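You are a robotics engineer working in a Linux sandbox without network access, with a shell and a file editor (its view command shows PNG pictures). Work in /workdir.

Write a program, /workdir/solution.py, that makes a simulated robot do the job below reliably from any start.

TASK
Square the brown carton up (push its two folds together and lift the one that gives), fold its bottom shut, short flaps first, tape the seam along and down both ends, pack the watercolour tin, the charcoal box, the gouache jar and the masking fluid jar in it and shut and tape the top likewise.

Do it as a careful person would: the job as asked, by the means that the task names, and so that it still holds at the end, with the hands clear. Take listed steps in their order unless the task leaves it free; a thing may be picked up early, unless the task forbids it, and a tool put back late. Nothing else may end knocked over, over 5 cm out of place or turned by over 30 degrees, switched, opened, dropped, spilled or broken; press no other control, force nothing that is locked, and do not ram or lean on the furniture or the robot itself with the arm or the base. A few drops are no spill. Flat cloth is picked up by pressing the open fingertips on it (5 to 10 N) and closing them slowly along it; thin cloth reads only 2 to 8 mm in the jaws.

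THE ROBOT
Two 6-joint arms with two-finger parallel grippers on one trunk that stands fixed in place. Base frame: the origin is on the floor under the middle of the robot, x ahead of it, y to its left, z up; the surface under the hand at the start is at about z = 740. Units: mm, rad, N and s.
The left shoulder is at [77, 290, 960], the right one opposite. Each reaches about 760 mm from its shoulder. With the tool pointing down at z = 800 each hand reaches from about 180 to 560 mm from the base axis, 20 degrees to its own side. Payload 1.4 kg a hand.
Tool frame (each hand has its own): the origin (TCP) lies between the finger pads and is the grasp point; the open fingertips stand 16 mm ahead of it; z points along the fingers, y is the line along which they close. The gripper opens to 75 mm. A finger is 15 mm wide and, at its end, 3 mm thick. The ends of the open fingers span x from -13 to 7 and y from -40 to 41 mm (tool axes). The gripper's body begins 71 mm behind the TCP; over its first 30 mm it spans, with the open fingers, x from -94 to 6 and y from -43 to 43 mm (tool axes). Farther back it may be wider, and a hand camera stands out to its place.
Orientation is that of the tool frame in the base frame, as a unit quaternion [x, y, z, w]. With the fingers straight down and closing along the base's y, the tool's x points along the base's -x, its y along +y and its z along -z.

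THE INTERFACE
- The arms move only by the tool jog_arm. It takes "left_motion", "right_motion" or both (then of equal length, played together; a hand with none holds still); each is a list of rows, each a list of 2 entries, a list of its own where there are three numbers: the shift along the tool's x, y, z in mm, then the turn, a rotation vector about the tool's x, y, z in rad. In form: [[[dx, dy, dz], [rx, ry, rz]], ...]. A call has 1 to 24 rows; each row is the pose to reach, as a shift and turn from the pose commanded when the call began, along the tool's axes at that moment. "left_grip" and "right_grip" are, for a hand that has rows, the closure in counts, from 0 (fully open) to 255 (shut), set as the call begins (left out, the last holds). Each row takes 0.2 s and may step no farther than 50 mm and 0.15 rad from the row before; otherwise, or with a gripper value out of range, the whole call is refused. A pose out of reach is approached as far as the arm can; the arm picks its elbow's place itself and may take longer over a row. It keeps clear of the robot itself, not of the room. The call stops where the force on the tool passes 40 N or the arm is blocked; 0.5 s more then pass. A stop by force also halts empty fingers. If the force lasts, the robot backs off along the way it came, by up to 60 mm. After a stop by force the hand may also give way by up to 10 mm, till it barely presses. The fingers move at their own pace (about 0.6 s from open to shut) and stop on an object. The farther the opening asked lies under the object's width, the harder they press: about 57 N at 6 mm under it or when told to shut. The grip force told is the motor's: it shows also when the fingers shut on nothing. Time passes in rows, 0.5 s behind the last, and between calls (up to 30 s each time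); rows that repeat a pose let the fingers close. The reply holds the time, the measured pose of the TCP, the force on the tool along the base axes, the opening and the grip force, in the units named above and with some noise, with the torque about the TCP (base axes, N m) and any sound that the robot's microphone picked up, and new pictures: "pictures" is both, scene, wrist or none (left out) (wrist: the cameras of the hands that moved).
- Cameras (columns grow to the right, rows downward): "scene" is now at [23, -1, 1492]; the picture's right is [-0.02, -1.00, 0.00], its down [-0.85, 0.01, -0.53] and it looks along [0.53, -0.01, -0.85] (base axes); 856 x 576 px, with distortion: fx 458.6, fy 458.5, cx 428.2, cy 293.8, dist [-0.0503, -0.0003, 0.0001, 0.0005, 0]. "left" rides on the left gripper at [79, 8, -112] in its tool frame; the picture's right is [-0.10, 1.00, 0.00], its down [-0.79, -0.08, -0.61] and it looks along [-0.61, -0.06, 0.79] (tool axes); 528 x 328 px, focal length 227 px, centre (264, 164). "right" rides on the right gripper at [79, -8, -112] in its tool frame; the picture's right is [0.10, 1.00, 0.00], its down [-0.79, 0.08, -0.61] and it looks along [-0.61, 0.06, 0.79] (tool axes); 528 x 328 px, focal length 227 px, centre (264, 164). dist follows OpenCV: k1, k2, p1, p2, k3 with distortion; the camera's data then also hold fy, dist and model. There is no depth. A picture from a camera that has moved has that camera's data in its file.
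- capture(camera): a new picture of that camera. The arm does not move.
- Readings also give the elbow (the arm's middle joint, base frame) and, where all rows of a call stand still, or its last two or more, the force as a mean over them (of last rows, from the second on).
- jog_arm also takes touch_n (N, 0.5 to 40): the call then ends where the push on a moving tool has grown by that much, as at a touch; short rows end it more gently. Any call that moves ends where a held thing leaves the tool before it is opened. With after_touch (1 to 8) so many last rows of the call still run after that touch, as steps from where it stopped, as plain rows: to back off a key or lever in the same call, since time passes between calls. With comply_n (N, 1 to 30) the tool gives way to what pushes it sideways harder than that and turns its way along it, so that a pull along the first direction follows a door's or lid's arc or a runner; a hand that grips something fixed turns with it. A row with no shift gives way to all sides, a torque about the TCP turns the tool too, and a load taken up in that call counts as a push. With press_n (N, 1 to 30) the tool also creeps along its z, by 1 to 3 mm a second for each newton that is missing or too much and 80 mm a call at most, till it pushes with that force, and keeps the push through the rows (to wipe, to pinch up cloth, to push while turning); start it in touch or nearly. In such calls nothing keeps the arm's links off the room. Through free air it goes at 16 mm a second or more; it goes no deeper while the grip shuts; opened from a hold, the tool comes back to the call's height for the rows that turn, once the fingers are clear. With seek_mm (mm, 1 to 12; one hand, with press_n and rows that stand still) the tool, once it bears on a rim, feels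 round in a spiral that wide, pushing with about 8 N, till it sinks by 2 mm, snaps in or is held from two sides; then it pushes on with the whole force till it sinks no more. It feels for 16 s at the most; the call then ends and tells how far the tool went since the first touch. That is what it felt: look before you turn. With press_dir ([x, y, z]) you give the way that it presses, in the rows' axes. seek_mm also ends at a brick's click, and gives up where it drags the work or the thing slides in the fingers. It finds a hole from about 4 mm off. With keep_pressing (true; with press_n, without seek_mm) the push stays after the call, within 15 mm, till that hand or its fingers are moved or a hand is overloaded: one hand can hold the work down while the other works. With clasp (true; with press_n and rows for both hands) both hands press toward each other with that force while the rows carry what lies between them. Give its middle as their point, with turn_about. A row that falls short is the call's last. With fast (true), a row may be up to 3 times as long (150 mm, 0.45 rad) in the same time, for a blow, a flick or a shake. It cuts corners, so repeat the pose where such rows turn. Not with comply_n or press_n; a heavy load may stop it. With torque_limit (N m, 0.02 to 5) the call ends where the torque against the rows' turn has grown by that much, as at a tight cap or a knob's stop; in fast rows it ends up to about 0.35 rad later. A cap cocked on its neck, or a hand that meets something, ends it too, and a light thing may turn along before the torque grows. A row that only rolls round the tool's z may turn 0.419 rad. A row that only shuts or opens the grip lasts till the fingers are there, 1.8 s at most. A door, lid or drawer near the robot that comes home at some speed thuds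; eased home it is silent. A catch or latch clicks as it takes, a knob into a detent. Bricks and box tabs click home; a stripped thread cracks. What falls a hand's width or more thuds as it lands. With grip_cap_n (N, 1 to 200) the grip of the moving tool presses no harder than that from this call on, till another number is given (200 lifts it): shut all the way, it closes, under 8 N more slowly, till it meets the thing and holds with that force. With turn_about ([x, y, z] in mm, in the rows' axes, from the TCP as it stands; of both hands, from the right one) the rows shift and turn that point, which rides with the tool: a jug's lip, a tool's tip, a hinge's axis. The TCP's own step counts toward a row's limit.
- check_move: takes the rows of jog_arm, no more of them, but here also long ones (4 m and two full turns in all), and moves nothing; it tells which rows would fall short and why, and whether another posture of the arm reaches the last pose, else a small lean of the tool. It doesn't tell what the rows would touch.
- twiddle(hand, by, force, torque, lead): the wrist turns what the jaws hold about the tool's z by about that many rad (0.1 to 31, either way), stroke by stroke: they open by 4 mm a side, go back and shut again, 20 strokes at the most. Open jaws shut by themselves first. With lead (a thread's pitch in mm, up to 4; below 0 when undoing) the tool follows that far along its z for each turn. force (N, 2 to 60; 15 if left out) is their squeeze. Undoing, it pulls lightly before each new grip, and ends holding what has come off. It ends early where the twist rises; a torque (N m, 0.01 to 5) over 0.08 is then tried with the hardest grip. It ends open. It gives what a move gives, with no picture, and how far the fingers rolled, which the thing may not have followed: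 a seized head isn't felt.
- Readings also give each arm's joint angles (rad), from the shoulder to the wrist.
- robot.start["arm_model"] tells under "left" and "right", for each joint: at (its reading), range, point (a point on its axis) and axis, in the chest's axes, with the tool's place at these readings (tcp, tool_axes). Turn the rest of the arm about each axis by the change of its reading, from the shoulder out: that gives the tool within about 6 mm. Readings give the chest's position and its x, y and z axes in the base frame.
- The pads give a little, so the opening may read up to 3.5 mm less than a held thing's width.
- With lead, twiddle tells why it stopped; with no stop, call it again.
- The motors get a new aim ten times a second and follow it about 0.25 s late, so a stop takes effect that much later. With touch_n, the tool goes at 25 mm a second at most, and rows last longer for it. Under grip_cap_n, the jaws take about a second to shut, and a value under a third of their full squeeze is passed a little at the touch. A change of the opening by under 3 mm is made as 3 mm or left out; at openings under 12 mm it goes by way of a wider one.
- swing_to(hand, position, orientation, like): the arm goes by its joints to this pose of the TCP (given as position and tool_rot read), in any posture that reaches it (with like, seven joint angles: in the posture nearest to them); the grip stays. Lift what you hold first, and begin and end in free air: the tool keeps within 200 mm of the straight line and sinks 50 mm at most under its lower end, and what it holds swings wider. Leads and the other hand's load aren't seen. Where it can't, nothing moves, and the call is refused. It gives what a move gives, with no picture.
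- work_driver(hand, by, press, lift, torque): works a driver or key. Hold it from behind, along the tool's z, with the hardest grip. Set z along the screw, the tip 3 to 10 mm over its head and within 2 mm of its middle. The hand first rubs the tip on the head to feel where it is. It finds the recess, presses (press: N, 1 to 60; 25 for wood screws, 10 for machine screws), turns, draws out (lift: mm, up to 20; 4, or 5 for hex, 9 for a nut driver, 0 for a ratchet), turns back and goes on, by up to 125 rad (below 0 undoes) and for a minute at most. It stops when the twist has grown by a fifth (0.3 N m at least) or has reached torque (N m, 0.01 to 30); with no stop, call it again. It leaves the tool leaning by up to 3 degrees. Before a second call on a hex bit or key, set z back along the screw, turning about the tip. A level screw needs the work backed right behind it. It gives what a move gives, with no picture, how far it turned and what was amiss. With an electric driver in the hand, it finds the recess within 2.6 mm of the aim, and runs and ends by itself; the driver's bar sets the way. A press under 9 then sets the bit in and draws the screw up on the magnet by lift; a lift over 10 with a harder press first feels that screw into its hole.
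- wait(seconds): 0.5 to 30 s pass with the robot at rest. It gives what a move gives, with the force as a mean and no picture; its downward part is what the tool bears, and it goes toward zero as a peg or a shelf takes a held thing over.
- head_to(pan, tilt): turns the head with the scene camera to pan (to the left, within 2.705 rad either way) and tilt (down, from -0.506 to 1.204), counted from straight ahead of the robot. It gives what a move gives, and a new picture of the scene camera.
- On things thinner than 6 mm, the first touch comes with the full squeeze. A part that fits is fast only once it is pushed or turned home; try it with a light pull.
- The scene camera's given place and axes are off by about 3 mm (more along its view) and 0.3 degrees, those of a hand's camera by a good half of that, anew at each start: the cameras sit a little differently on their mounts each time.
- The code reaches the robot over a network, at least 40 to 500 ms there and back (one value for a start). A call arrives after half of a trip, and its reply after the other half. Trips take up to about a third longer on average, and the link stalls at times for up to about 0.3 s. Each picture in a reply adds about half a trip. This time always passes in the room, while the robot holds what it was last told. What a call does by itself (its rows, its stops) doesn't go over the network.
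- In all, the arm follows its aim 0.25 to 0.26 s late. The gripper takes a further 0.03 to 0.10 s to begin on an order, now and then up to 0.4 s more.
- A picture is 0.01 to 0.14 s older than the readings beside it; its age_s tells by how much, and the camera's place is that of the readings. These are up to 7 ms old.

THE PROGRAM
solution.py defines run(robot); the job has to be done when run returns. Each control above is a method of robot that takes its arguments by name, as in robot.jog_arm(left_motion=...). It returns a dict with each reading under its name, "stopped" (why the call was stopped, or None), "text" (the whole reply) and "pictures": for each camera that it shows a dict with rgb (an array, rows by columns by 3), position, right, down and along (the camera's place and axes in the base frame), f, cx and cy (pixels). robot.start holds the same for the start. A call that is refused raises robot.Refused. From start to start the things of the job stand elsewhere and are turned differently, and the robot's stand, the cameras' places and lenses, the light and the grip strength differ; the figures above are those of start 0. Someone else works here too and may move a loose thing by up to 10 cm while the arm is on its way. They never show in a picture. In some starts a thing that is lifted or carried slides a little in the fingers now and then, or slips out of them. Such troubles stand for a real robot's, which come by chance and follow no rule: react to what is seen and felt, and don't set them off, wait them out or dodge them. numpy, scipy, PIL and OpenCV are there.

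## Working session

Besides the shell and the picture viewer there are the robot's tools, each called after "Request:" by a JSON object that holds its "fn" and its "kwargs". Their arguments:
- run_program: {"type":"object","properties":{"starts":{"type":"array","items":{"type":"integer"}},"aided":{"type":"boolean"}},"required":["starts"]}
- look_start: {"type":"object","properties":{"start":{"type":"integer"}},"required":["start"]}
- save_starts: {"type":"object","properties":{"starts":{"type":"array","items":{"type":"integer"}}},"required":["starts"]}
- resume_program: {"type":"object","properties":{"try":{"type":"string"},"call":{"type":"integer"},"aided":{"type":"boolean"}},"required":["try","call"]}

Start 0 reads:
clock: 0.0
left_position: [308.5, 120.0, 985.1]
left_tool_rot: [0.005, 1.0, -0.005, -0.003]
left_contact_force: [-0.2, 0.8, 0.3]
left_moment: [0.01, 0.02, 0.01]
left_width: 75.1
left_grip_force: 0.0
left_joint angles: [0.546, 0.276, 0.0, 1.492, 1.374, 1.559, 0.536]
left_elbow: [138.1, 252.0, 1214.0]
right_position: [310.6, -116.5, 951.5]
right_tool_rot: [-0.005, 1.0, 0.005, -0.003]
right_contact_force: [-0.7, -0.6, -1.2]
right_moment: [0.0, 0.03, 0.0]
right_width: 75.1
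right_grip_force: 0.1
right_joint angles: [0.553, 0.291, 0.0, 1.604, 1.246, 1.56, 0.543]
right_elbow: [142.1, -250.2, 1213.2]
chest position: [0.2, 0.0, 959.9]
chest axes: [[1.0, 0.0, 0.0], [0.0, 1.0, 0.0], [0.0, 0.0, 1.0]]
head pan, tilt: [-0.016, 1.012]
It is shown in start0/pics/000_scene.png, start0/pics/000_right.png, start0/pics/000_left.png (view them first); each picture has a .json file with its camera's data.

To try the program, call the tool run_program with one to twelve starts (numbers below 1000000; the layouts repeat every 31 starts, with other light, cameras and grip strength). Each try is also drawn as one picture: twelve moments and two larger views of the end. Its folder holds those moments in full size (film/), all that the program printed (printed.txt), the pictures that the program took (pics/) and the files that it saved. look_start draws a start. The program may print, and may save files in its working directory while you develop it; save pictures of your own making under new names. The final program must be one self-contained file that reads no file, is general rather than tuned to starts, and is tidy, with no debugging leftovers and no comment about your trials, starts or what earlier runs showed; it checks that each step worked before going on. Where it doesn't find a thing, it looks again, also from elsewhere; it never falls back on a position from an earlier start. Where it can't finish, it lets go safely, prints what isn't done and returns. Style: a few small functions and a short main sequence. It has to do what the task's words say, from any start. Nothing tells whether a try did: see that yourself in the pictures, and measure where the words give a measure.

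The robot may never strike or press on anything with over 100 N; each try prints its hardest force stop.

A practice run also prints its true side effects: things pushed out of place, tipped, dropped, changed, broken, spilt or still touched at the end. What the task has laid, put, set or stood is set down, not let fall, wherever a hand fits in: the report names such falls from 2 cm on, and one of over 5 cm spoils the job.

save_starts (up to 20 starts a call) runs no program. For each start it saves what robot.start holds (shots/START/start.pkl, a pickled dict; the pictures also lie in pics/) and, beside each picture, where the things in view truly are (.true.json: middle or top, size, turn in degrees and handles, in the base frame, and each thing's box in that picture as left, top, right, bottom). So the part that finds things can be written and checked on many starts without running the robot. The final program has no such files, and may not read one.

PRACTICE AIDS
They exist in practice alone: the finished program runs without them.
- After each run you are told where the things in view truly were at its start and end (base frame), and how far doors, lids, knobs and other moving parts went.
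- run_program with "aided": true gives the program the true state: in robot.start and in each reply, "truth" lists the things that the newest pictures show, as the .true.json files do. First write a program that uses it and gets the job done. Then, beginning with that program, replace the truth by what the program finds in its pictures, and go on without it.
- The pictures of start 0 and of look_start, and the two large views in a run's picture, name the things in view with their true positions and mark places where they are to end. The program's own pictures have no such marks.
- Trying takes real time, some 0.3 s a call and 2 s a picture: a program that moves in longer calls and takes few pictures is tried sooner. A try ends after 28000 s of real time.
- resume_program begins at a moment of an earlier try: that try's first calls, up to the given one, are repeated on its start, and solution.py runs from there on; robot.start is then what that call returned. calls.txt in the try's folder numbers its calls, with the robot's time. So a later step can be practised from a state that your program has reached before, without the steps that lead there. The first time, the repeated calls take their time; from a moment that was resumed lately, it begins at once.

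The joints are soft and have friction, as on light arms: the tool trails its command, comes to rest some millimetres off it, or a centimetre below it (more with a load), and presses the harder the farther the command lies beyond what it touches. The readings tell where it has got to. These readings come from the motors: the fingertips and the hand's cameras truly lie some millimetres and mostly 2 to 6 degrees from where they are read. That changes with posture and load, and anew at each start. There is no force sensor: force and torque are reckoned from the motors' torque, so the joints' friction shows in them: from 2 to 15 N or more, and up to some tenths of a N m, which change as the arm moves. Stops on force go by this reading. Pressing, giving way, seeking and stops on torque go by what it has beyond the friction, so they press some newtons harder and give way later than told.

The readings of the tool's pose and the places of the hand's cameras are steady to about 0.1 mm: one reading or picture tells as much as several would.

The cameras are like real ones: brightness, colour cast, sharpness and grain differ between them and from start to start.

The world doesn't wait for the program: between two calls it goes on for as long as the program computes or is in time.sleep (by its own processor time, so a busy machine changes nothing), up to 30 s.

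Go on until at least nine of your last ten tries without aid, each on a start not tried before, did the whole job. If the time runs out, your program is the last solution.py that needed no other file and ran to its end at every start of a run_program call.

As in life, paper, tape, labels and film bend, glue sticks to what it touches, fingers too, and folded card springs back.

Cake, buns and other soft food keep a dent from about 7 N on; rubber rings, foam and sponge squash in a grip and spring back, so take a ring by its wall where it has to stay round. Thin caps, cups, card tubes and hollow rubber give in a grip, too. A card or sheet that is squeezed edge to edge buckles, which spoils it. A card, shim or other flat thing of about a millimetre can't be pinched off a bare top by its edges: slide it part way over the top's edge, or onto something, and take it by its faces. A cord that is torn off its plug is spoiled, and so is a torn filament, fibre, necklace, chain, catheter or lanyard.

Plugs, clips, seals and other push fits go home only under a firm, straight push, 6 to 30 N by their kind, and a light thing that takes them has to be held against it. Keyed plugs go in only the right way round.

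```bash
cd /workdir; ls -laR . | head -50; nproc; free -g; python3 -V; pip list 2>/dev/null
```

```text
.:
total 16
drwxr-xr-x  4 agent agent 4096 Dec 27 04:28 .
drwxr-xr-x 22 root  root  4096 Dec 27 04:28 ..
drwxr-xr-x  2 agent agent 4096 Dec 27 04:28 pics
drwxr-xr-x  3 agent agent 4096 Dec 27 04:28 start0

./pics:
total 8
drwxr-xr-x 2 agent agent 4096 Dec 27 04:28 .
drwxr-xr-x 4 agent agent 4096 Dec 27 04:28 ..

./start0:
total 12
drwxr-xr-x 3 agent agent 4096 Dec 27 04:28 .
drwxr-xr-x 4 agent agent 4096 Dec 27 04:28 ..
drwxr-xr-x 2 agent agent 4096 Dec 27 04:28 pics

./start0/pics:
total 1244
drwxr-xr-x 2 agent agent   4096 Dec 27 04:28 .
drwxr-xr-x 3 agent agent   4096 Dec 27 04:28 ..
-rw-r--r-- 1 agent agent    198 Jan  1  1970 000_left.json
-rw-r--r-- 1 agent agent 274816 Jan  1  1970 000_left.png
-rw-r--r-- 1 agent agent    197 Jan  1  1970 000_right.json
-rw-r--r-- 1 agent agent 255581 Jan  1  1970 000_right.png
-rw-r--r-- 1 agent agent    273 Jan  1  1970 000_scene.json
-rw-r--r-- 1 agent agent 715999 Jan  1  1970 000_scene.png
2
               total        used        free      shared  buff/cache   available
Mem:               3           0           3           0           0           3
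Swap:              0           0           0
Python 3.13.15
```

View /workdir/start0/pics/000_scene.png

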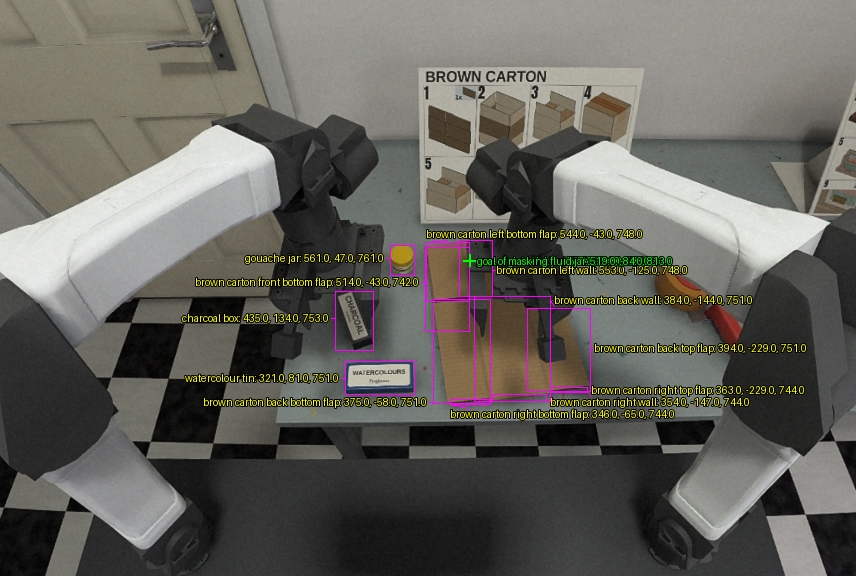

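View /workdir/start0/pics/000_right.png

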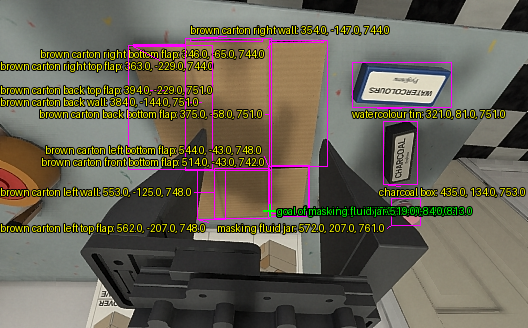

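View /workdir/start0/pics/000_left.png

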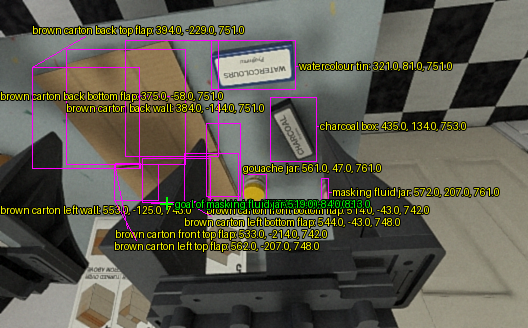

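Request:
{"fn": "save_starts", "kwargs": {"starts": [0,1,2,3,4,5,6,7,8,9,10,11,12,13,14,15,16,17,18,19]}}

```text
shots/0: start.pkl, pics/000_scene.true.json, pics/000_right.true.json, pics/000_left.true.json
shots/1: start.pkl, pics/000_scene.true.json, pics/000_right.true.json, pics/000_left.true.json
shots/2: start.pkl, pics/000_scene.true.json, pics/000_right.true.json, pics/000_left.true.json
shots/3: start.pkl, pics/000_scene.true.json, pics/000_right.true.json, pics/000_left.true.json
shots/4: start.pkl, pics/000_scene.true.json, pics/000_right.true.json, pics/000_left.true.json
shots/5: start.pkl, pics/000_scene.true.json, pics/000_right.true.json, pics/000_left.true.json
shots/6: start.pkl, pics/000_scene.true.json, pics/000_right.true.json, pics/000_left.true.json
shots/7: start.pkl, pics/000_scene.true.json, pics/000_right.true.json, pics/000_left.true.json
shots/8: start.pkl, pics/000_scene.true.json, pics/000_right.true.json, pics/000_left.true.json
shots/9: start.pkl, pics/000_scene.true.json, pics/000_right.true.json, pics/000_left.true.json
shots/10: start.pkl, pics/000_scene.true.json, pics/000_right.true.json, pics/000_left.true.json
shots/11: start.pkl, pics/000_scene.true.json, pics/000_right.true.json, pics/000_left.true.json
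shots/12: start.pkl, pics/000_scene.true.json, pics/000_right.true.json, pics/000_left.true.json
shots/13: start.pkl, pics/000_scene.true.json, pics/000_right.true.json, pics/000_left.true.json
shots/14: start.pkl, pics/000_scene.true.json, pics/000_right.true.json, pics/000_left.true.json
shots/15: start.pkl, pics/000_scene.true.json, pics/000_right.true.json, pics/000_left.true.json
shots/16: start.pkl, pics/000_scene.true.json, pics/000_right.true.json, pics/000_left.true.json
shots/17: start.pkl, pics/000_scene.true.json, pics/000_right.true.json, pics/000_left.true.json
shots/18: start.pkl, pics/000_scene.true.json, pics/000_right.true.json, pics/000_left.true.json
shots/19: start.pkl, pics/000_scene.true.json, pics/000_right.true.json, pics/000_left.true.json
```

Request:
{"fn": "look_start", "kwargs": {"start": 1}}

```text
clock: 0.0
left_position: [336.2, 207.0, 949.5]
left_tool_rot: [0.004, 1.0, 0.002, 0.0]
left_contact_force: [0.7, 0.4, 0.8]
left_moment: [0.0, 0.0, 0.0]
left_width: 75.1
left_grip_force: 0.0
left_joint angles: [0.286, 0.243, 0.0, 1.674, 1.227, 1.574, 0.276]
left_elbow: [140.1, 276.9, 1215.9]
right_position: [253.1, -93.3, 1008.2]
right_tool_rot: [-0.008, 1.0, 0.004, -0.004]
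right_contact_force: [0.1, 0.6, 0.7]
right_moment: [-0.01, -0.02, 0.01]
right_width: 75.1
right_grip_force: 0.1
right_joint angles: [0.712, 0.169, 0.0, 1.531, 1.442, 1.559, 0.698]
right_elbow: [109.0, -258.0, 1220.0]
chest position: [-0.0, -0.1, 960.0]
chest axes: [[1.0, 0.0004, 0.0], [-0.0004, 1.0, 0.0], [0.0, 0.0, 1.0]]
head pan, tilt: [0.077, 1.009]
pictures: runs/002_start1/pics/000_scene.png, runs/002_start1/pics/000_right.png, runs/002_start1/pics/000_left.png
```

```bash
cd /workdir; ls -R shots/0 runs; cat shots/0/pics/000_scene.true.json; echo; cat shots/0/pics/000_scene.json; python3 -c "
import pickle
s=pickle.load(open('shots/0/start.pkl','rb'))
for k,v in s.items():
    if k=='pictures':
        for c,p in v.items(): print(c,{a:(b if a!='rgb' else b.shape) for a,b in p.items()})
    else: print(k,':',v)
"; python3 -c "import numpy,scipy,cv2,PIL; print(numpy.__version__,scipy.__version__,cv2.__version__,PIL.__version__)"; python3 -c "import matplotlib" ; which gcc g++ cc
```

```text
runs:
002_start1

runs/002_start1:
pics

runs/002_start1/pics:
000_left.json
000_left.png
000_right.json
000_right.png
000_scene.json
000_scene.png

shots/0:
pics
start.pkl

shots/0/pics:
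000_left.json
000_left.png
000_left.true.json
000_right.json
000_right.png
000_right.true.json
000_scene.json
000_scene.png
000_scene.true.json
{"time_s": 0.0, "things": [{"name": "watercolour tin", "centre": [321.0, 81.0, 751.0], "size": [50.0, 115.0, 22.0], "yaw": -179.0, "tilt": 0, "foot_top_z": [740.0, 762.0], "box": [345, 361, 414, 394]}, {"name": "brown carton inside", "top": [519.0, -84.0, 813.0], "size": [188.0, 128.0], "yaw": -174.0}, {"name": "charcoal box", "centre": [435.0, 134.0, 753.0], "size": [36.0, 110.0, 26.0], "yaw": 112.0, "tilt": 0, "foot_top_z": [740.0, 766.0], "box": [335, 291, 373, 350]}, {"name": "gouache jar", "centre": [561.0, 47.0, 761.0], "size": [45.0, 45.0, 42.0], "yaw": -111.0, "tilt": 0, "foot_top_z": [740.0, 782.0], "box": [390, 245, 414, 275]}, {"name": "masking fluid jar", "centre": [572.0, 207.0, 761.0], "size": [41.0, 41.0, 42.0], "yaw": 158.0, "tilt": 0, "foot_top_z": [740.0, 782.0]}, {"name": "brown carton right wall", "centre": [354.0, -147.0, 744.0], "moves": "turns", "axis": [-0.11, 0.99, 0.0], "pivot": [424.0, -139.0, 743.0], "now": 2.0, "shut_open": [90.0, 0.0], "box": [492, 394, 546, 401]}, {"name": "brown carton right bottom flap", "centre": [346.0, -65.0, 744.0], "handles": [[365.0, -35.0, 743.0]], "moves": "turns", "axis": [0.99, 0.11, -0.03], "pivot": [349.0, -100.0, 744.0], "now": -0.0, "shut_open": [90.0, 0.0], "box": [450, 399, 489, 404]}, {"name": "brown carton back wall", "centre": [384.0, -144.0, 751.0], "moves": "turns", "axis": [-0.11, 0.99, 0.0], "pivot": [285.0, -154.0, 749.0], "now": 178.0, "shut_open": [90.0, 0.0], "box": [474, 296, 550, 401]}, {"name": "brown carton back bottom flap", "centre": [375.0, -58.0, 751.0], "handles": [[340.0, -34.0, 751.0]], "moves": "turns", "axis": [-0.99, -0.11, 0.0], "pivot": [379.0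, -93.0, 751.0], "now": 0.0, "shut_open": [90.0, 0.0], "box": [433, 299, 490, 403]}, {"name": "brown carton right top flap", "centre": [363.0, -229.0, 744.0], "handles": [[366.0, -256.0, 744.0]], "moves": "turns", "axis": [-0.99, -0.11, 0.03], "pivot": [359.0, -193.0, 744.0], "now": -0.0, "shut_open": [90.0, 0.0], "box": [550, 387, 587, 392]}, {"name": "brown carton back top flap", "centre": [394.0, -229.0, 751.0], "handles": [[397.0, -257.0, 751.0]], "moves": "turns", "axis": [0.99, 0.11, 0.0], "pivot": [390.0, -194.0, 751.0], "now": 0.0, "shut_open": [90.0, 0.0], "box": [527, 308, 590, 391]}, {"name": "brown carton front bottom flap", "centre": [514.0, -43.0, 742.0], "handles": [[543.0, -12.0, 742.0]], "moves": "turns", "axis": [0.99, 0.11, 0.0], "pivot": [518.0, -78.0, 742.0], "now": 0.0, "shut_open": [90.0, 0.0], "box": [425, 247, 469, 331]}, {"name": "brown carton left wall", "centre": [553.0, -125.0, 748.0], "moves": "turns", "axis": [-0.11, 0.99, 0.0], "pivot": [484.0, -133.0, 749.0], "now": 2.0, "shut_open": [90.0, 0.0], "box": [459, 240, 492, 296]}, {"name": "brown carton left bottom flap", "centre": [544.0, -43.0, 748.0], "handles": [[519.0, -19.0, 749.0]], "moves": "turns", "axis": [-0.99, -0.11, 0.03], "pivot": [548.0, -79.0, 748.0], "now": 0.0, "shut_open": [90.0, 0.0], "box": [426, 242, 469, 301]}, {"name": "brown carton front top flap", "centre": [533.0, -214.0, 742.0], "handles": [[536.0, -241.0, 742.0]], "moves": "turns", "axis": [-0.99, -0.11, 0.0], "pivot": [529.0, -179.0, 742.0], "now": 0.0, "shut_open": [90.0, 0.0]}, {"name": "brown carton left top flap", "centre": [562.0, -207.0, 748.0], "handles": [[565.0, -234.0, 748.0]], "moves": "turns", "axis": [0.99, 0.11, -0.03], "pivot": [558.0, -172.0, 748.0], "now": 0.0, "shut_open": [90.0, 0.0]}]}
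{"position": [23.0, -1.0, 1492.0], "right": [-0.0152, -0.9999, 0.0], "down": [-0.8476, 0.0129, -0.5305], "along": [0.5304, -0.008, -0.8477], "f": 458.6, "cx": 428.2, "cy": 293.8, "fy": 458.5, "dist": [-0.0503, -0.0003, 0.0001, 0.0005, 0], "model": "radial", "age_s": 0.031}stopped : None
text : clock: 0.0
left_position: [308.5, 120.0, 985.1]
left_tool_rot: [0.005, 1.0, -0.005, -0.003]
left_contact_force: [-0.2, 0.8, 0.3]
left_moment: [0.01, 0.02, 0.01]
left_width: 75.1
left_grip_force: 0.0
left_joint angles: [0.546, 0.276, 0.0, 1.492, 1.374, 1.559, 0.536]
left_elbow: [138.1, 252.0, 1214.0]
right_position: [310.6, -116.5, 951.5]
right_tool_rot: [-0.005, 1.0, 0.005, -0.003]
right_contact_force: [-0.7, -0.6, -1.2]
right_moment: [0.0, 0.03, 0.0]
right_width: 75.1
right_grip_force: 0.1
right_joint angles: [0.553, 0.291, 0.0, 1.604, 1.246, 1.56, 0.543]
right_elbow: [142.1, -250.2, 1213.2]
chest position: [0.2, 0.0, 959.9]
chest axes: [[1.0, 0.0, 0.0], [0.0, 1.0, 0.0], [0.0, 0.0, 1.0]]
head pan, tilt: [-0.016, 1.012]
clock : 0.0
left_position : [308.5, 120.0, 985.1]
left_tool_rot : [0.005, 1.0, -0.005, -0.003]
left_contact_force : [-0.2, 0.8, 0.3]
left_moment : [0.01, 0.02, 0.01]
left_width : 75.1
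left_grip_force : 0.0
left_joint angles : [0.546, 0.276, 0.0, 1.492, 1.374, 1.559, 0.536]
left_elbow : [138.1, 252.0, 1214.0]
right_position : [310.6, -116.5, 951.5]
right_tool_rot : [-0.005, 1.0, 0.005, -0.003]
right_contact_force : [-0.7, -0.6, -1.2]
right_moment : [0.0, 0.03, 0.0]
right_width : 75.1
right_grip_force : 0.1
right_joint angles : [0.553, 0.291, 0.0, 1.604, 1.246, 1.56, 0.543]
right_elbow : [142.1, -250.2, 1213.2]
chest position : [0.2, 0.0, 959.9]
chest axes : [[1.0, 0.0, 0.0], [0.0, 1.0, 0.0], [0.0, 0.0, 1.0]]
head pan, tilt : [-0.016, 1.012]
scene {'position': array([ 2.300e+01, -1.000e+00,  1.492e+03]), 'right': array([-0.0152, -0.9999,  0.    ]), 'down': array([-0.8476,  0.0129, -0.5305]), 'along': array([ 0.5304, -0.008 , -0.8477]), 'f': 458.6, 'cx': 428.2, 'cy': 293.8, 'fy': 458.5, 'dist': array([-0.0503, -0.0003,  0.0001,  0.0005,  0.    ]), 'model': 'radial', 'age_s': 0.031, 'rgb': (576, 856, 3)}
right {'position': array([ 232.1, -125.7, 1063.8]), 'right': array([-0.1073,  0.9942,  0.0115]), 'down': array([0.7887, 0.0781, 0.6098]), 'along': array([ 0.6053,  0.0744, -0.7925]), 'f': 227.1, 'cx': 264.0, 'cy': 164.0, 'age_s': 0.048, 'rgb': (328, 528, 3)}
left {'position': array([ 230.5,  129.5, 1097.2]), 'right': array([ 0.1083,  0.9941, -0.0106]), 'down': array([ 0.7897, -0.0795,  0.6083]), 'along': array([ 0.6038, -0.0743, -0.7937]), 'f': 227.1, 'cx': 264.0, 'cy': 164.0, 'age_s': 0.019, 'rgb': (328, 528, 3)}
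arm_model : {'left': {'at': [0.54646, 0.27506, 0.0, 1.49226, 1.37427, 1.55788, 0.53564], 'range': [[-2.58309, 3.01942], [-1.53589, 2.05949], [0.0, 0.0], [0.03491, 3.05433], [-1.53589, 1.53589], [0.03491, 3.10669], [-2.05949, 2.05949]], 'point': [[60.0, 300.0, -40.9], [77.1, 289.6, 0.0], [77.1, 289.6, 0.0], [138.3, 252.3, 254.1], [353.6, 121.4, 265.1], [387.4, 100.9, 191.1], [353.4, 121.0, 155.8]], 'axis': [[0.0, 0.0, -1.0], [0.5196, 0.8544, 0.0], [0.0, 0.0, 0.0], [0.5196, 0.8544, 0.0], [0.5196, 0.8544, 0.0], [0.8544, -0.5196, 0.0], [0.0067, 0.011, 0.9999]], 'slides': [False, False, False, False, False, False, False], 'tcp': [308.5, 120.0, 25.1], 'tool_axes': [[-0.9999, 0.0108, 0.0066], [0.0107, 0.9999, -0.0111], [-0.0067, -0.011, -0.9999]]}, 'right': {'at': [0.55275, 0.29112, 0.0, 1.60448, 1.24529, 1.55963, 0.54297], 'range': [[-2.58309, 3.01942], [-1.53589, 2.05949], [0.0, 0.0], [0.03491, 3.05433], [-1.53589, 1.53589], [0.03491, 3.10669], [-2.05949, 2.05949]], 'point': [[60.0, -300.0, -40.9], [77.0, -289.5, 0.0], [77.0, -289.5, 0.0], [141.5, -249.7, 252.9], [355.4, -117.7, 231.5], [389.1, -97.0, 157.6], [355.3, -117.4, 122.2]], 'axis': [[0.0, 0.0, 1.0], [-0.525, 0.8511, 0.0], [0.0, 0.0, 0.0], [-0.525, 0.8511, 0.0], [-0.525, 0.8511, 0.0], [-0.8511, -0.525, -0.0006], [-0.0054, 0.0099, -0.9999]], 'slides': [False, False, False, False, False, False, False], 'tcp': [310.6, -116.5, -8.5], 'tool_axes': [[-0.9999, -0.0098, 0.0053], [-0.0097, 0.9999, 0.0099], [-0.0054, 0.0099, -0.9999]]}}
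2.3.5 1.16.1 4.12.0 12.3.0Traceback (most recent call last):
  File "<string>", line 1, in <module>
    import matplotlib
ModuleNotFoundError: No module named 'matplotlib'
which: no gcc in (/usr/local/sbin:/usr/local/bin:/usr/sbin:/usr/bin:/sbin:/bin)
which: no g++ in (/usr/local/sbin:/usr/local/bin:/usr/sbin:/usr/bin:/sbin:/bin)
which: no cc in (/usr/local/sbin:/usr/local/bin:/usr/sbin:/usr/bin:/sbin:/bin)
```

View /workdir/runs/002_start1/pics/000_scene.png

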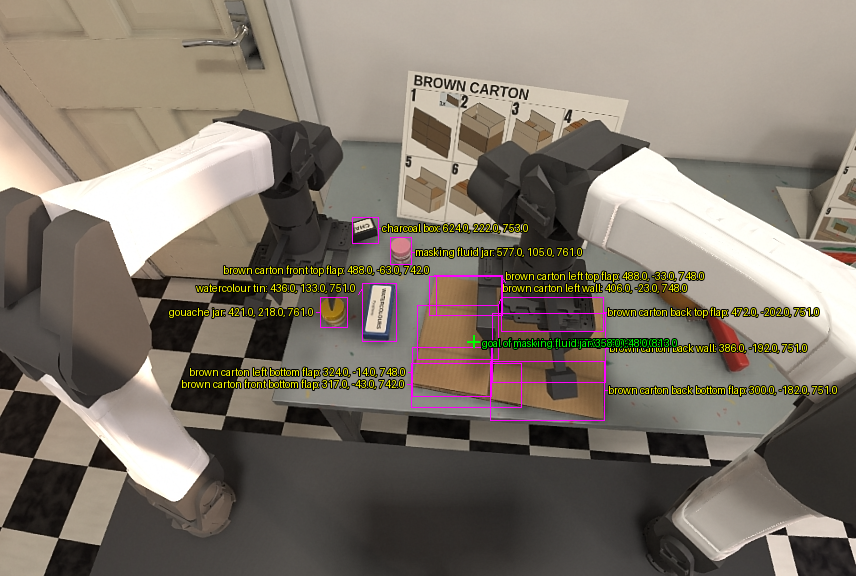

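Request:
{"fn": "save_starts", "kwargs": {"starts": [20,21,22,23,24,25,26,27,28,29,30]}}

```text
shots/20: start.pkl, pics/000_scene.true.json, pics/000_right.true.json, pics/000_left.true.json
shots/21: start.pkl, pics/000_scene.true.json, pics/000_right.true.json, pics/000_left.true.json
shots/22: start.pkl, pics/000_scene.true.json, pics/000_right.true.json, pics/000_left.true.json
shots/23: start.pkl, pics/000_scene.true.json, pics/000_right.true.json, pics/000_left.true.json
shots/24: start.pkl, pics/000_scene.true.json, pics/000_right.true.json, pics/000_left.true.json
shots/25: start.pkl, pics/000_scene.true.json, pics/000_right.true.json, pics/000_left.true.json
shots/26: start.pkl, pics/000_scene.true.json, pics/000_right.true.json, pics/000_left.true.json
shots/27: start.pkl, pics/000_scene.true.json, pics/000_right.true.json, pics/000_left.true.json
shots/28: start.pkl, pics/000_scene.true.json, pics/000_right.true.json, pics/000_left.true.json
shots/29: start.pkl, pics/000_scene.true.json, pics/000_right.true.json, pics/000_left.true.json
shots/30: start.pkl, pics/000_scene.true.json, pics/000_right.true.json, pics/000_left.true.json
```

```bash
cd /workdir; mkdir -p dev; cat > dev/tab.py <<'E'
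import json,glob,pickle,numpy as np
for s in range(31):
    T={}
    for c in ['scene','left','right']:
        for t in json.load(open(f'shots/{s}/pics/000_{c}.true.json'))['things']: T[t['name']]=t
    ins=T.get('brown carton inside')
    print(s,'inside',ins['top'],ins['size'],ins['yaw'])
    for n,t in T.items():
        if 'carton' not in n: print('     ',n,t.get('centre'),t.get('size'),t.get('yaw'))
    for n,t in T.items():
        if 'wall' in n: print('     ',n,t.get('centre'),t.get('pivot'),t.get('axis'),t['now'])
E
python3 dev/tab.py
python3 - <<'E'
from PIL import Image
for k in range(0,31,8):
    W=Image.new('RGB',(4*500,2*420))
    for i in range(8):
        if k+i>30: break
        im=Image.open(f'/workdir/shots/{k+i}/pics/000_scene.png').crop((256,40,856,480)).resize((500,420))
        W.paste(im,(i%4*500,i//4*420))
    W.save(f'/workdir/dev/sheet{k}.png')
E
```

```text
0 inside [519.0, -84.0, 813.0] [188.0, 128.0] -174.0
      watercolour tin [321.0, 81.0, 751.0] [50.0, 115.0, 22.0] -179.0
      charcoal box [435.0, 134.0, 753.0] [36.0, 110.0, 26.0] 112.0
      gouache jar [561.0, 47.0, 761.0] [45.0, 45.0, 42.0] -111.0
      masking fluid jar [572.0, 207.0, 761.0] [41.0, 41.0, 42.0] 158.0
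      brown carton right wall [354.0, -147.0, 744.0] [424.0, -139.0, 743.0] [-0.11, 0.99, 0.0] 2.0
      brown carton back wall [384.0, -144.0, 751.0] [285.0, -154.0, 749.0] [-0.11, 0.99, 0.0] 178.0
      brown carton left wall [553.0, -125.0, 748.0] [484.0, -133.0, 749.0] [-0.11, 0.99, 0.0] 2.0
1 inside [358.0, -48.0, 813.0] [188.0, 128.0] -97.0
      watercolour tin [436.0, 133.0, 751.0] [50.0, 115.0, 22.0] 90.0
      charcoal box [624.0, 222.0, 753.0] [36.0, 110.0, 26.0] 26.0
      gouache jar [421.0, 218.0, 761.0] [45.0, 45.0, 42.0] 131.0
      masking fluid jar [577.0, 105.0, 761.0] [41.0, 41.0, 42.0] -72.0
      brown carton back wall [386.0, -192.0, 751.0] [374.0, -292.0, 749.0] [-0.99, 0.12, 0.0] 178.0
      brown carton left wall [406.0, -23.0, 748.0] [398.0, -93.0, 749.0] [-0.99, 0.12, 0.0] 2.0
2 inside [338.0, -185.0, 813.0] [188.0, 128.0] -80.0
      watercolour tin [353.0, 107.0, 751.0] [50.0, 115.0, 22.0] -101.0
      charcoal box [234.0, 125.0, 753.0] [36.0, 110.0, 26.0] -160.0
      gouache jar [441.0, 2.0, 761.0] [45.0, 45.0, 42.0] -25.0
      masking fluid jar [558.0, 134.0, 761.0] [41.0, 41.0, 42.0] -84.0
      brown carton left wall [377.0, -148.0, 748.0] [389.0, -217.0, 749.0] [-0.98, -0.18, 0.0] 2.0
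      brown carton back wall [407.0, -315.0, 751.0] [425.0, -414.0, 749.0] [-0.98, -0.18, 0.0] 178.0
3 inside [290.0, -241.0, 813.0] [188.0, 128.0] -86.0
      watercolour tin [335.0, -62.0, 751.0] [50.0, 115.0, 22.0] -63.0
      charcoal box [326.0, 83.0, 753.0] [36.0, 110.0, 26.0] 130.0
      gouache jar [553.0, 99.0, 761.0] [45.0, 45.0, 42.0] 163.0
      masking fluid jar [517.0, -80.0, 761.0] [41.0, 41.0, 42.0] -9.0
      brown carton left wall [332.0, -208.0, 748.0] [337.0, -278.0, 749.0] [-1.0, -0.07, 0.0] 2.0
      brown carton back wall [344.0, -378.0, 751.0] [350.0, -478.0, 749.0] [-1.0, -0.07, 0.0] 178.0
4 inside [437.0, -230.0, 813.0] [188.0, 128.0] -90.0
      watercolour tin [411.0, 2.0, 751.0] [50.0, 115.0, 22.0] 138.0
      charcoal box [556.0, -67.0, 753.0] [36.0, 110.0, 26.0] 43.0
      gouache jar [544.0, 108.0, 761.0] [45.0, 45.0, 42.0] -131.0
      masking fluid jar [659.0, -42.0, 761.0] [41.0, 41.0, 42.0] -160.0
      brown carton left wall [482.0, -200.0, 748.0] [482.0, -270.0, 749.0] [-1.0, 0.0, 0.0] 2.0
      brown carton back wall [482.0, -370.0, 751.0] [482.0, -470.0, 749.0] [-1.0, 0.0, 0.0] 178.0
5 inside [339.0, -271.0, 813.0] [188.0, 128.0] -80.0
      watercolour tin [323.0, 24.0, 751.0] [50.0, 115.0, 22.0] 91.0
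      charcoal box [575.0, 43.0, 753.0] [36.0, 110.0, 26.0] -178.0
      gouache jar [368.0, -81.0, 761.0] [45.0, 45.0, 42.0] -96.0
      masking fluid jar [270.0, -90.0, 761.0] [41.0, 41.0, 42.0] 74.0
      red tape gun [445.0, -637.0, 769.0] [307.0, 125.0, 58.0] 3.0
      brown carton left wall [378.0, -234.0, 748.0] [390.0, -303.0, 749.0] [-0.99, -0.17, 0.0] 2.0
      brown carton back wall [407.0, -402.0, 751.0] [424.0, -500.0, 749.0] [-0.99, -0.17, 0.0] 178.0
6 inside [409.0, -159.0, 813.0] [188.0, 128.0] -89.0
      watercolour tin [308.0, 27.0, 751.0] [50.0, 115.0, 22.0] -91.0
      charcoal box [456.0, 169.0, 753.0] [36.0, 110.0, 26.0] 58.0
      gouache jar [461.0, 6.0, 761.0] [45.0, 45.0, 42.0] 9.0
      masking fluid jar [666.0, 88.0, 761.0] [41.0, 41.0, 42.0] -138.0
      red tape gun [561.0, -521.0, 769.0] [307.0, 125.0, 58.0] 2.0
      brown carton left wall [454.0, -129.0, 748.0] [454.0, -199.0, 749.0] [-1.0, -0.01, 0.0] 2.0
      brown carton back wall [455.0, -299.0, 751.0] [457.0, -399.0, 749.0] [-1.0, -0.01, 0.0] 178.0
7 inside [344.0, -230.0, 813.0] [188.0, 128.0] -98.0
      watercolour tin [401.0, -51.0, 751.0] [50.0, 115.0, 22.0] -63.0
      charcoal box [334.0, 54.0, 753.0] [36.0, 110.0, 26.0] 101.0
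      gouache jar [620.0, 69.0, 761.0] [45.0, 45.0, 42.0] -119.0
      masking fluid jar [539.0, 11.0, 761.0] [41.0, 41.0, 42.0] 151.0
      brown carton left wall [392.0, -207.0, 748.0] [382.0, -276.0, 749.0] [-0.99, 0.15, 0.0] 2.0
      brown carton back wall [367.0, -375.0, 751.0] [353.0, -474.0, 749.0] [-0.99, 0.15, 0.0] 178.0
8 inside [552.0, -171.0, 813.0] [188.0, 128.0] -152.0
      watercolour tin [426.0, -52.0, 751.0] [50.0, 115.0, 22.0] -84.0
      charcoal box [491.0, 69.0, 753.0] [36.0, 110.0, 26.0] -146.0
      gouache jar [673.0, -51.0, 761.0] [45.0, 45.0, 42.0] -110.0
      masking fluid jar [639.0, 26.0, 761.0] [41.0, 41.0, 42.0] 14.0
      brown carton back wall [450.0, -276.0, 751.0] [361.0, -323.0, 749.0] [-0.47, 0.88, 0.0] 178.0
      brown carton left wall [600.0, -196.0, 748.0] [538.0, -229.0, 749.0] [-0.47, 0.88, 0.0] 2.0
9 inside [486.0, -102.0, 813.0] [188.0, 128.0] -112.0
      watercolour tin [431.0, 147.0, 751.0] [50.0, 115.0, 22.0] -105.0
      charcoal box [539.0, 268.0, 753.0] [36.0, 110.0, 26.0] 90.0
      gouache jar [560.0, 110.0, 761.0] [45.0, 45.0, 42.0] -83.0
      masking fluid jar [566.0, 188.0, 761.0] [41.0, 41.0, 42.0] 133.0
      red tape gun [475.0, -470.0, 769.0] [307.0, 125.0, 58.0] 10.0
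      brown carton back wall [474.0, -248.0, 751.0] [436.0, -341.0, 749.0] [-0.92, 0.38, 0.0] 178.0
      brown carton left wall [539.0, -91.0, 748.0] [512.0, -156.0, 749.0] [-0.92, 0.38, 0.0] 2.0
10 inside [352.0, -128.0, 813.0] [188.0, 128.0] -74.0
      watercolour tin [441.0, 97.0, 751.0] [50.0, 115.0, 22.0] -102.0
      charcoal box [318.0, 196.0, 753.0] [36.0, 110.0, 26.0] 33.0
      gouache jar [550.0, 72.0, 761.0] [45.0, 45.0, 42.0] -10.0
      masking fluid jar [614.0, 151.0, 761.0] [41.0, 41.0, 42.0] -50.0
      brown carton left wall [387.0, -87.0, 748.0] [406.0, -154.0, 749.0] [-0.96, -0.28, 0.0] 2.0
      brown carton back wall [434.0, -250.0, 751.0] [463.0, -346.0, 749.0] [-0.96, -0.28, 0.0] 178.0
11 inside [430.0, -87.0, 813.0] [188.0, 128.0] -92.0
      watercolour tin [730.0, 126.0, 751.0] [50.0, 115.0, 22.0] 151.0
      charcoal box [436.0, 66.0, 753.0] [36.0, 110.0, 26.0] -84.0
      gouache jar [687.0, -66.0, 761.0] [45.0, 45.0, 42.0] 105.0
      masking fluid jar [565.0, 178.0, 761.0] [41.0, 41.0, 42.0] -84.0
      red tape gun [553.0, -535.0, 769.0] [307.0, 125.0, 58.0] 26.0
      brown carton back wall [470.0, -229.0, 751.0] [467.0, -328.0, 749.0] [-1.0, 0.03, 0.0] 178.0
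      brown carton left wall [476.0, -59.0, 748.0] [473.0, -129.0, 749.0] [-1.0, 0.03, 0.0] 2.0
12 inside [367.0, -170.0, 813.0] [188.0, 128.0] -92.0
      watercolour tin [381.0, 26.0, 751.0] [50.0, 115.0, 22.0] -131.0
      charcoal box [267.0, 147.0, 753.0] [36.0, 110.0, 26.0] 56.0
      gouache jar [531.0, 53.0, 761.0] [45.0, 45.0, 42.0] -160.0
      masking fluid jar [541.0, 134.0, 761.0] [41.0, 41.0, 42.0] -109.0
      brown carton left wall [412.0, -141.0, 748.0] [410.0, -211.0, 749.0] [-1.0, 0.03, 0.0] 2.0
      brown carton back wall [407.0, -311.0, 751.0] [404.0, -411.0, 749.0] [-1.0, 0.03, 0.0] 178.0
13 inside [337.0, -180.0, 813.0] [188.0, 128.0] -90.0
      watercolour tin [296.0, -10.0, 751.0] [50.0, 115.0, 22.0] 78.0
      charcoal box [373.0, 98.0, 753.0] [36.0, 110.0, 26.0] -140.0
      gouache jar [426.0, -14.0, 761.0] [45.0, 45.0, 42.0] 150.0
      masking fluid jar [534.0, 46.0, 761.0] [41.0, 41.0, 42.0] -113.0
      red tape gun [416.0, -566.0, 769.0] [307.0, 125.0, 58.0] 10.0
      brown carton back wall [382.0, -320.0, 751.0] [382.0, -420.0, 749.0] [-1.0, 0.0, 0.0] 178.0
      brown carton left wall [382.0, -150.0, 748.0] [382.0, -220.0, 749.0] [-1.0, 0.0, 0.0] 2.0
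14 inside [401.0, -167.0, 813.0] [188.0, 128.0] -100.0
      watercolour tin [433.0, 68.0, 751.0] [50.0, 115.0, 22.0] -154.0
      charcoal box [562.0, -16.0, 753.0] [36.0, 110.0, 26.0] 86.0
      gouache jar [547.0, 183.0, 761.0] [45.0, 45.0, 42.0] -3.0
      masking fluid jar [469.0, 185.0, 761.0] [41.0, 41.0, 42.0] 176.0
      brown carton left wall [450.0, -144.0, 748.0] [438.0, -213.0, 749.0] [-0.99, 0.17, 0.0] 2.0
      brown carton back wall [422.0, -312.0, 751.0] [405.0, -411.0, 749.0] [-0.99, 0.17, 0.0] 178.0
15 inside [365.0, -225.0, 813.0] [188.0, 128.0] -78.0
      watercolour tin [237.0, -94.0, 751.0] [50.0, 115.0, 22.0] -13.0
      charcoal box [342.0, 39.0, 753.0] [36.0, 110.0, 26.0] -131.0
      gouache jar [430.0, -64.0, 761.0] [45.0, 45.0, 42.0] 8.0
      masking fluid jar [493.0, 40.0, 761.0] [41.0, 41.0, 42.0] -122.0
      red tape gun [461.0, -617.0, 769.0] [307.0, 125.0, 58.0] -3.0
      brown carton back wall [439.0, -352.0, 751.0] [461.0, -450.0, 749.0] [-0.98, -0.22, 0.0] 178.0
      brown carton left wall [402.0, -186.0, 748.0] [417.0, -255.0, 749.0] [-0.98, -0.22, 0.0] 2.0
16 inside [454.0, -197.0, 813.0] [188.0, 128.0] -72.0
      watercolour tin [490.0, -14.0, 751.0] [50.0, 115.0, 22.0] 95.0
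      charcoal box [480.0, 101.0, 753.0] [36.0, 110.0, 26.0] -146.0
      gouache jar [584.0, 68.0, 761.0] [45.0, 45.0, 42.0] -14.0
      masking fluid jar [687.0, 111.0, 761.0] [41.0, 41.0, 42.0] -32.0
      brown carton left wall [487.0, -154.0, 748.0] [509.0, -221.0, 749.0] [-0.95, -0.32, 0.0] 2.0
      brown carton back wall [541.0, -316.0, 751.0] [572.0, -411.0, 749.0] [-0.95, -0.32, 0.0] 178.0
17 inside [325.0, -169.0, 813.0] [188.0, 128.0] -98.0
      watercolour tin [335.0, 19.0, 751.0] [50.0, 115.0, 22.0] -8.0
      charcoal box [338.0, 126.0, 753.0] [36.0, 110.0, 26.0] -88.0
      gouache jar [551.0, -5.0, 761.0] [45.0, 45.0, 42.0] -170.0
      masking fluid jar [501.0, 92.0, 761.0] [41.0, 41.0, 42.0] -116.0
      red tape gun [483.0, -509.0, 769.0] [307.0, 125.0, 58.0] 15.0
      brown carton back wall [349.0, -314.0, 751.0] [334.0, -413.0, 749.0] [-0.99, 0.14, 0.0] 178.0
      brown carton left wall [373.0, -146.0, 748.0] [363.0, -215.0, 749.0] [-0.99, 0.14, 0.0] 2.0
18 inside [472.0, -197.0, 813.0] [188.0, 128.0] -109.0
      watercolour tin [519.0, 40.0, 751.0] [50.0, 115.0, 22.0] 143.0
      charcoal box [413.0, 44.0, 753.0] [36.0, 110.0, 26.0] 3.0
      gouache jar [636.0, 61.0, 761.0] [45.0, 45.0, 42.0] 46.0
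      masking fluid jar [615.0, 139.0, 761.0] [41.0, 41.0, 42.0] 103.0
      brown carton left wall [524.0, -183.0, 748.0] [501.0, -249.0, 749.0] [-0.95, 0.33, 0.0] 2.0
      brown carton back wall [468.0, -344.0, 751.0] [436.0, -438.0, 749.0] [-0.95, 0.33, 0.0] 178.0
19 inside [434.0, -102.0, 813.0] [188.0, 128.0] -86.0
      watercolour tin [357.0, 89.0, 751.0] [50.0, 115.0, 22.0] 148.0
      charcoal box [297.0, 224.0, 753.0] [36.0, 110.0, 26.0] -111.0
      gouache jar [463.0, 161.0, 761.0] [45.0, 45.0, 42.0] -18.0
      masking fluid jar [540.0, 230.0, 761.0] [41.0, 41.0, 42.0] 96.0
      red tape gun [408.0, -454.0, 769.0] [307.0, 125.0, 58.0] 0.0
      brown carton left wall [476.0, -68.0, 748.0] [481.0, -138.0, 749.0] [-1.0, -0.08, 0.0] 2.0
      brown carton back wall [489.0, -238.0, 751.0] [496.0, -338.0, 749.0] [-1.0, -0.08, 0.0] 178.0
20 inside [387.0, -230.0, 813.0] [188.0, 128.0] -90.0
      watercolour tin [477.0, -48.0, 751.0] [50.0, 115.0, 22.0] 78.0
      charcoal box [352.0, 55.0, 753.0] [36.0, 110.0, 26.0] -1.0
      gouache jar [583.0, -108.0, 761.0] [45.0, 45.0, 42.0] 179.0
      masking fluid jar [314.0, -47.0, 761.0] [41.0, 41.0, 42.0] 114.0
      brown carton left wall [432.0, -200.0, 748.0] [432.0, -270.0, 749.0] [-1.0, 0.0, 0.0] 2.0
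      brown carton back wall [432.0, -370.0, 751.0] [432.0, -470.0, 749.0] [-1.0, 0.0, 0.0] 178.0
21 inside [465.0, -111.0, 813.0] [188.0, 128.0] -94.0
      watercolour tin [463.0, 86.0, 751.0] [50.0, 115.0, 22.0] -104.0
      charcoal box [330.0, 95.0, 753.0] [36.0, 110.0, 26.0] 14.0
      gouache jar [623.0, 57.0, 761.0] [45.0, 45.0, 42.0] -134.0
      masking fluid jar [468.0, 174.0, 761.0] [41.0, 41.0, 42.0] -171.0
      red tape gun [486.0, -451.0, 769.0] [307.0, 125.0, 58.0] 28.0
      brown carton back wall [500.0, -254.0, 751.0] [493.0, -354.0, 749.0] [-1.0, 0.07, 0.0] 178.0
      brown carton left wall [511.0, -84.0, 748.0] [507.0, -154.0, 749.0] [-1.0, 0.07, 0.0] 2.0
22 inside [472.0, -252.0, 813.0] [188.0, 128.0] -99.0
      watercolour tin [430.0, -40.0, 751.0] [50.0, 115.0, 22.0] 110.0
      charcoal box [424.0, 65.0, 753.0] [36.0, 110.0, 26.0] 76.0
      gouache jar [679.0, -34.0, 761.0] [45.0, 45.0, 42.0] 64.0
      masking fluid jar [593.0, -72.0, 761.0] [41.0, 41.0, 42.0] 43.0
      brown carton left wall [520.0, -229.0, 748.0] [510.0, -298.0, 749.0] [-0.99, 0.15, 0.0] 2.0
      brown carton back wall [495.0, -397.0, 751.0] [480.0, -496.0, 749.0] [-0.99, 0.15, 0.0] 178.0
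23 inside [476.0, -145.0, 813.0] [188.0, 128.0] -109.0
      watercolour tin [421.0, 26.0, 751.0] [50.0, 115.0, 22.0] -104.0
      charcoal box [434.0, 170.0, 753.0] [36.0, 110.0, 26.0] -88.0
      gouache jar [537.0, 68.0, 761.0] [45.0, 45.0, 42.0] -62.0
      masking fluid jar [549.0, 199.0, 761.0] [41.0, 41.0, 42.0] 154.0
      brown carton back wall [472.0, -292.0, 751.0] [440.0, -387.0, 749.0] [-0.95, 0.33, 0.0] 178.0
      brown carton left wall [528.0, -131.0, 748.0] [505.0, -198.0, 749.0] [-0.95, 0.33, 0.0] 2.0
24 inside [393.0, -161.0, 813.0] [188.0, 128.0] -75.0
      watercolour tin [519.0, 96.0, 751.0] [50.0, 115.0, 22.0] -38.0
      charcoal box [362.0, 94.0, 753.0] [36.0, 110.0, 26.0] -24.0
      gouache jar [458.0, 201.0, 761.0] [45.0, 45.0, 42.0] 18.0
      masking fluid jar [695.0, 24.0, 761.0] [41.0, 41.0, 42.0] -28.0
      brown carton left wall [428.0, -120.0, 748.0] [446.0, -188.0, 749.0] [-0.97, -0.26, 0.0] 2.0
      brown carton back wall [472.0, -284.0, 751.0] [498.0, -381.0, 749.0] [-0.97, -0.26, 0.0] 178.0
25 inside [353.0, -174.0, 813.0] [188.0, 128.0] -75.0
      watercolour tin [325.0, 141.0, 751.0] [50.0, 115.0, 22.0] -78.0
      charcoal box [499.0, 56.0, 753.0] [36.0, 110.0, 26.0] 106.0
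      gouache jar [550.0, 205.0, 761.0] [45.0, 45.0, 42.0] -135.0
      masking fluid jar [625.0, 161.0, 761.0] [41.0, 41.0, 42.0] 7.0
      brown carton left wall [388.0, -134.0, 748.0] [406.0, -202.0, 749.0] [-0.97, -0.26, 0.0] 2.0
      brown carton back wall [432.0, -298.0, 751.0] [458.0, -395.0, 749.0] [-0.97, -0.26, 0.0] 178.0
26 inside [481.0, -69.0, 813.0] [188.0, 128.0] -121.0
      watercolour tin [426.0, 112.0, 751.0] [50.0, 115.0, 22.0] 55.0
      charcoal box [302.0, 169.0, 753.0] [36.0, 110.0, 26.0] -164.0
      gouache jar [584.0, 148.0, 761.0] [45.0, 45.0, 42.0] -58.0
      masking fluid jar [407.0, 220.0, 761.0] [41.0, 41.0, 42.0] 148.0
      red tape gun [444.0, -459.0, 769.0] [307.0, 125.0, 58.0] 1.0
      brown carton back wall [449.0, -212.0, 751.0] [398.0, -298.0, 749.0] [-0.86, 0.51, 0.0] 178.0
      brown carton left wall [535.0, -66.0, 748.0] [499.0, -126.0, 749.0] [-0.86, 0.51, 0.0] 2.0
27 inside [467.0, -21.0, 813.0] [188.0, 128.0] -99.0
      watercolour tin [401.0, 261.0, 751.0] [50.0, 115.0, 22.0] 52.0
      charcoal box [662.0, 229.0, 753.0] [36.0, 110.0, 26.0] -99.0
      gouache jar [543.0, 241.0, 761.0] [45.0, 45.0, 42.0] -160.0
      masking fluid jar [499.0, 330.0, 761.0] [41.0, 41.0, 42.0] 160.0
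      brown carton back wall [490.0, -166.0, 751.0] [475.0, -265.0, 749.0] [-0.99, 0.15, 0.0] 178.0
      brown carton left wall [516.0, 2.0, 748.0] [505.0, -67.0, 749.0] [-0.99, 0.15, 0.0] 2.0
28 inside [318.0, -32.0, 813.0] [188.0, 128.0] -113.0
      watercolour tin [405.0, 167.0, 751.0] [50.0, 115.0, 22.0] -110.0
      charcoal box [283.0, 213.0, 753.0] [36.0, 110.0, 26.0] -156.0
      gouache jar [521.0, 62.0, 761.0] [45.0, 45.0, 42.0] 105.0
      masking fluid jar [554.0, 147.0, 761.0] [41.0, 41.0, 42.0] 13.0
      brown carton left wall [371.0, -22.0, 748.0] [344.0, -86.0, 749.0] [-0.92, 0.38, 0.0] 2.0
      brown carton back wall [305.0, -178.0, 751.0] [267.0, -271.0, 749.0] [-0.92, 0.38, 0.0] 178.0
29 inside [388.0, -162.0, 813.0] [188.0, 128.0] -55.0
      watercolour tin [379.0, 74.0, 751.0] [50.0, 115.0, 22.0] -19.0
      charcoal box [500.0, 85.0, 753.0] [36.0, 110.0, 26.0] -69.0
      gouache jar [505.0, 186.0, 761.0] [45.0, 45.0, 42.0] -91.0
      masking fluid jar [422.0, 186.0, 761.0] [41.0, 41.0, 42.0] 106.0
      brown carton left wall [407.0, -111.0, 748.0] [447.0, -169.0, 749.0] [-0.82, -0.58, 0.0] 2.0
      brown carton back wall [505.0, -250.0, 751.0] [563.0, -332.0, 749.0] [-0.82, -0.58, 0.0] 178.0
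30 inside [509.0, -192.0, 813.0] [188.0, 128.0] -106.0
      watercolour tin [428.0, 28.0, 751.0] [50.0, 115.0, 22.0] -4.0
      charcoal box [635.0, 84.0, 753.0] [36.0, 110.0, 26.0] 107.0
      gouache jar [531.0, 120.0, 761.0] [45.0, 45.0, 42.0] 71.0
      masking fluid jar [642.0, -19.0, 761.0] [41.0, 41.0, 42.0] -164.0
      brown carton back wall [513.0, -339.0, 751.0] [486.0, -435.0, 749.0] [-0.96, 0.27, 0.0] 178.0
      brown carton left wall [560.0, -175.0, 748.0] [541.0, -243.0, 749.0] [-0.96, 0.27, 0.0] 2.0
```

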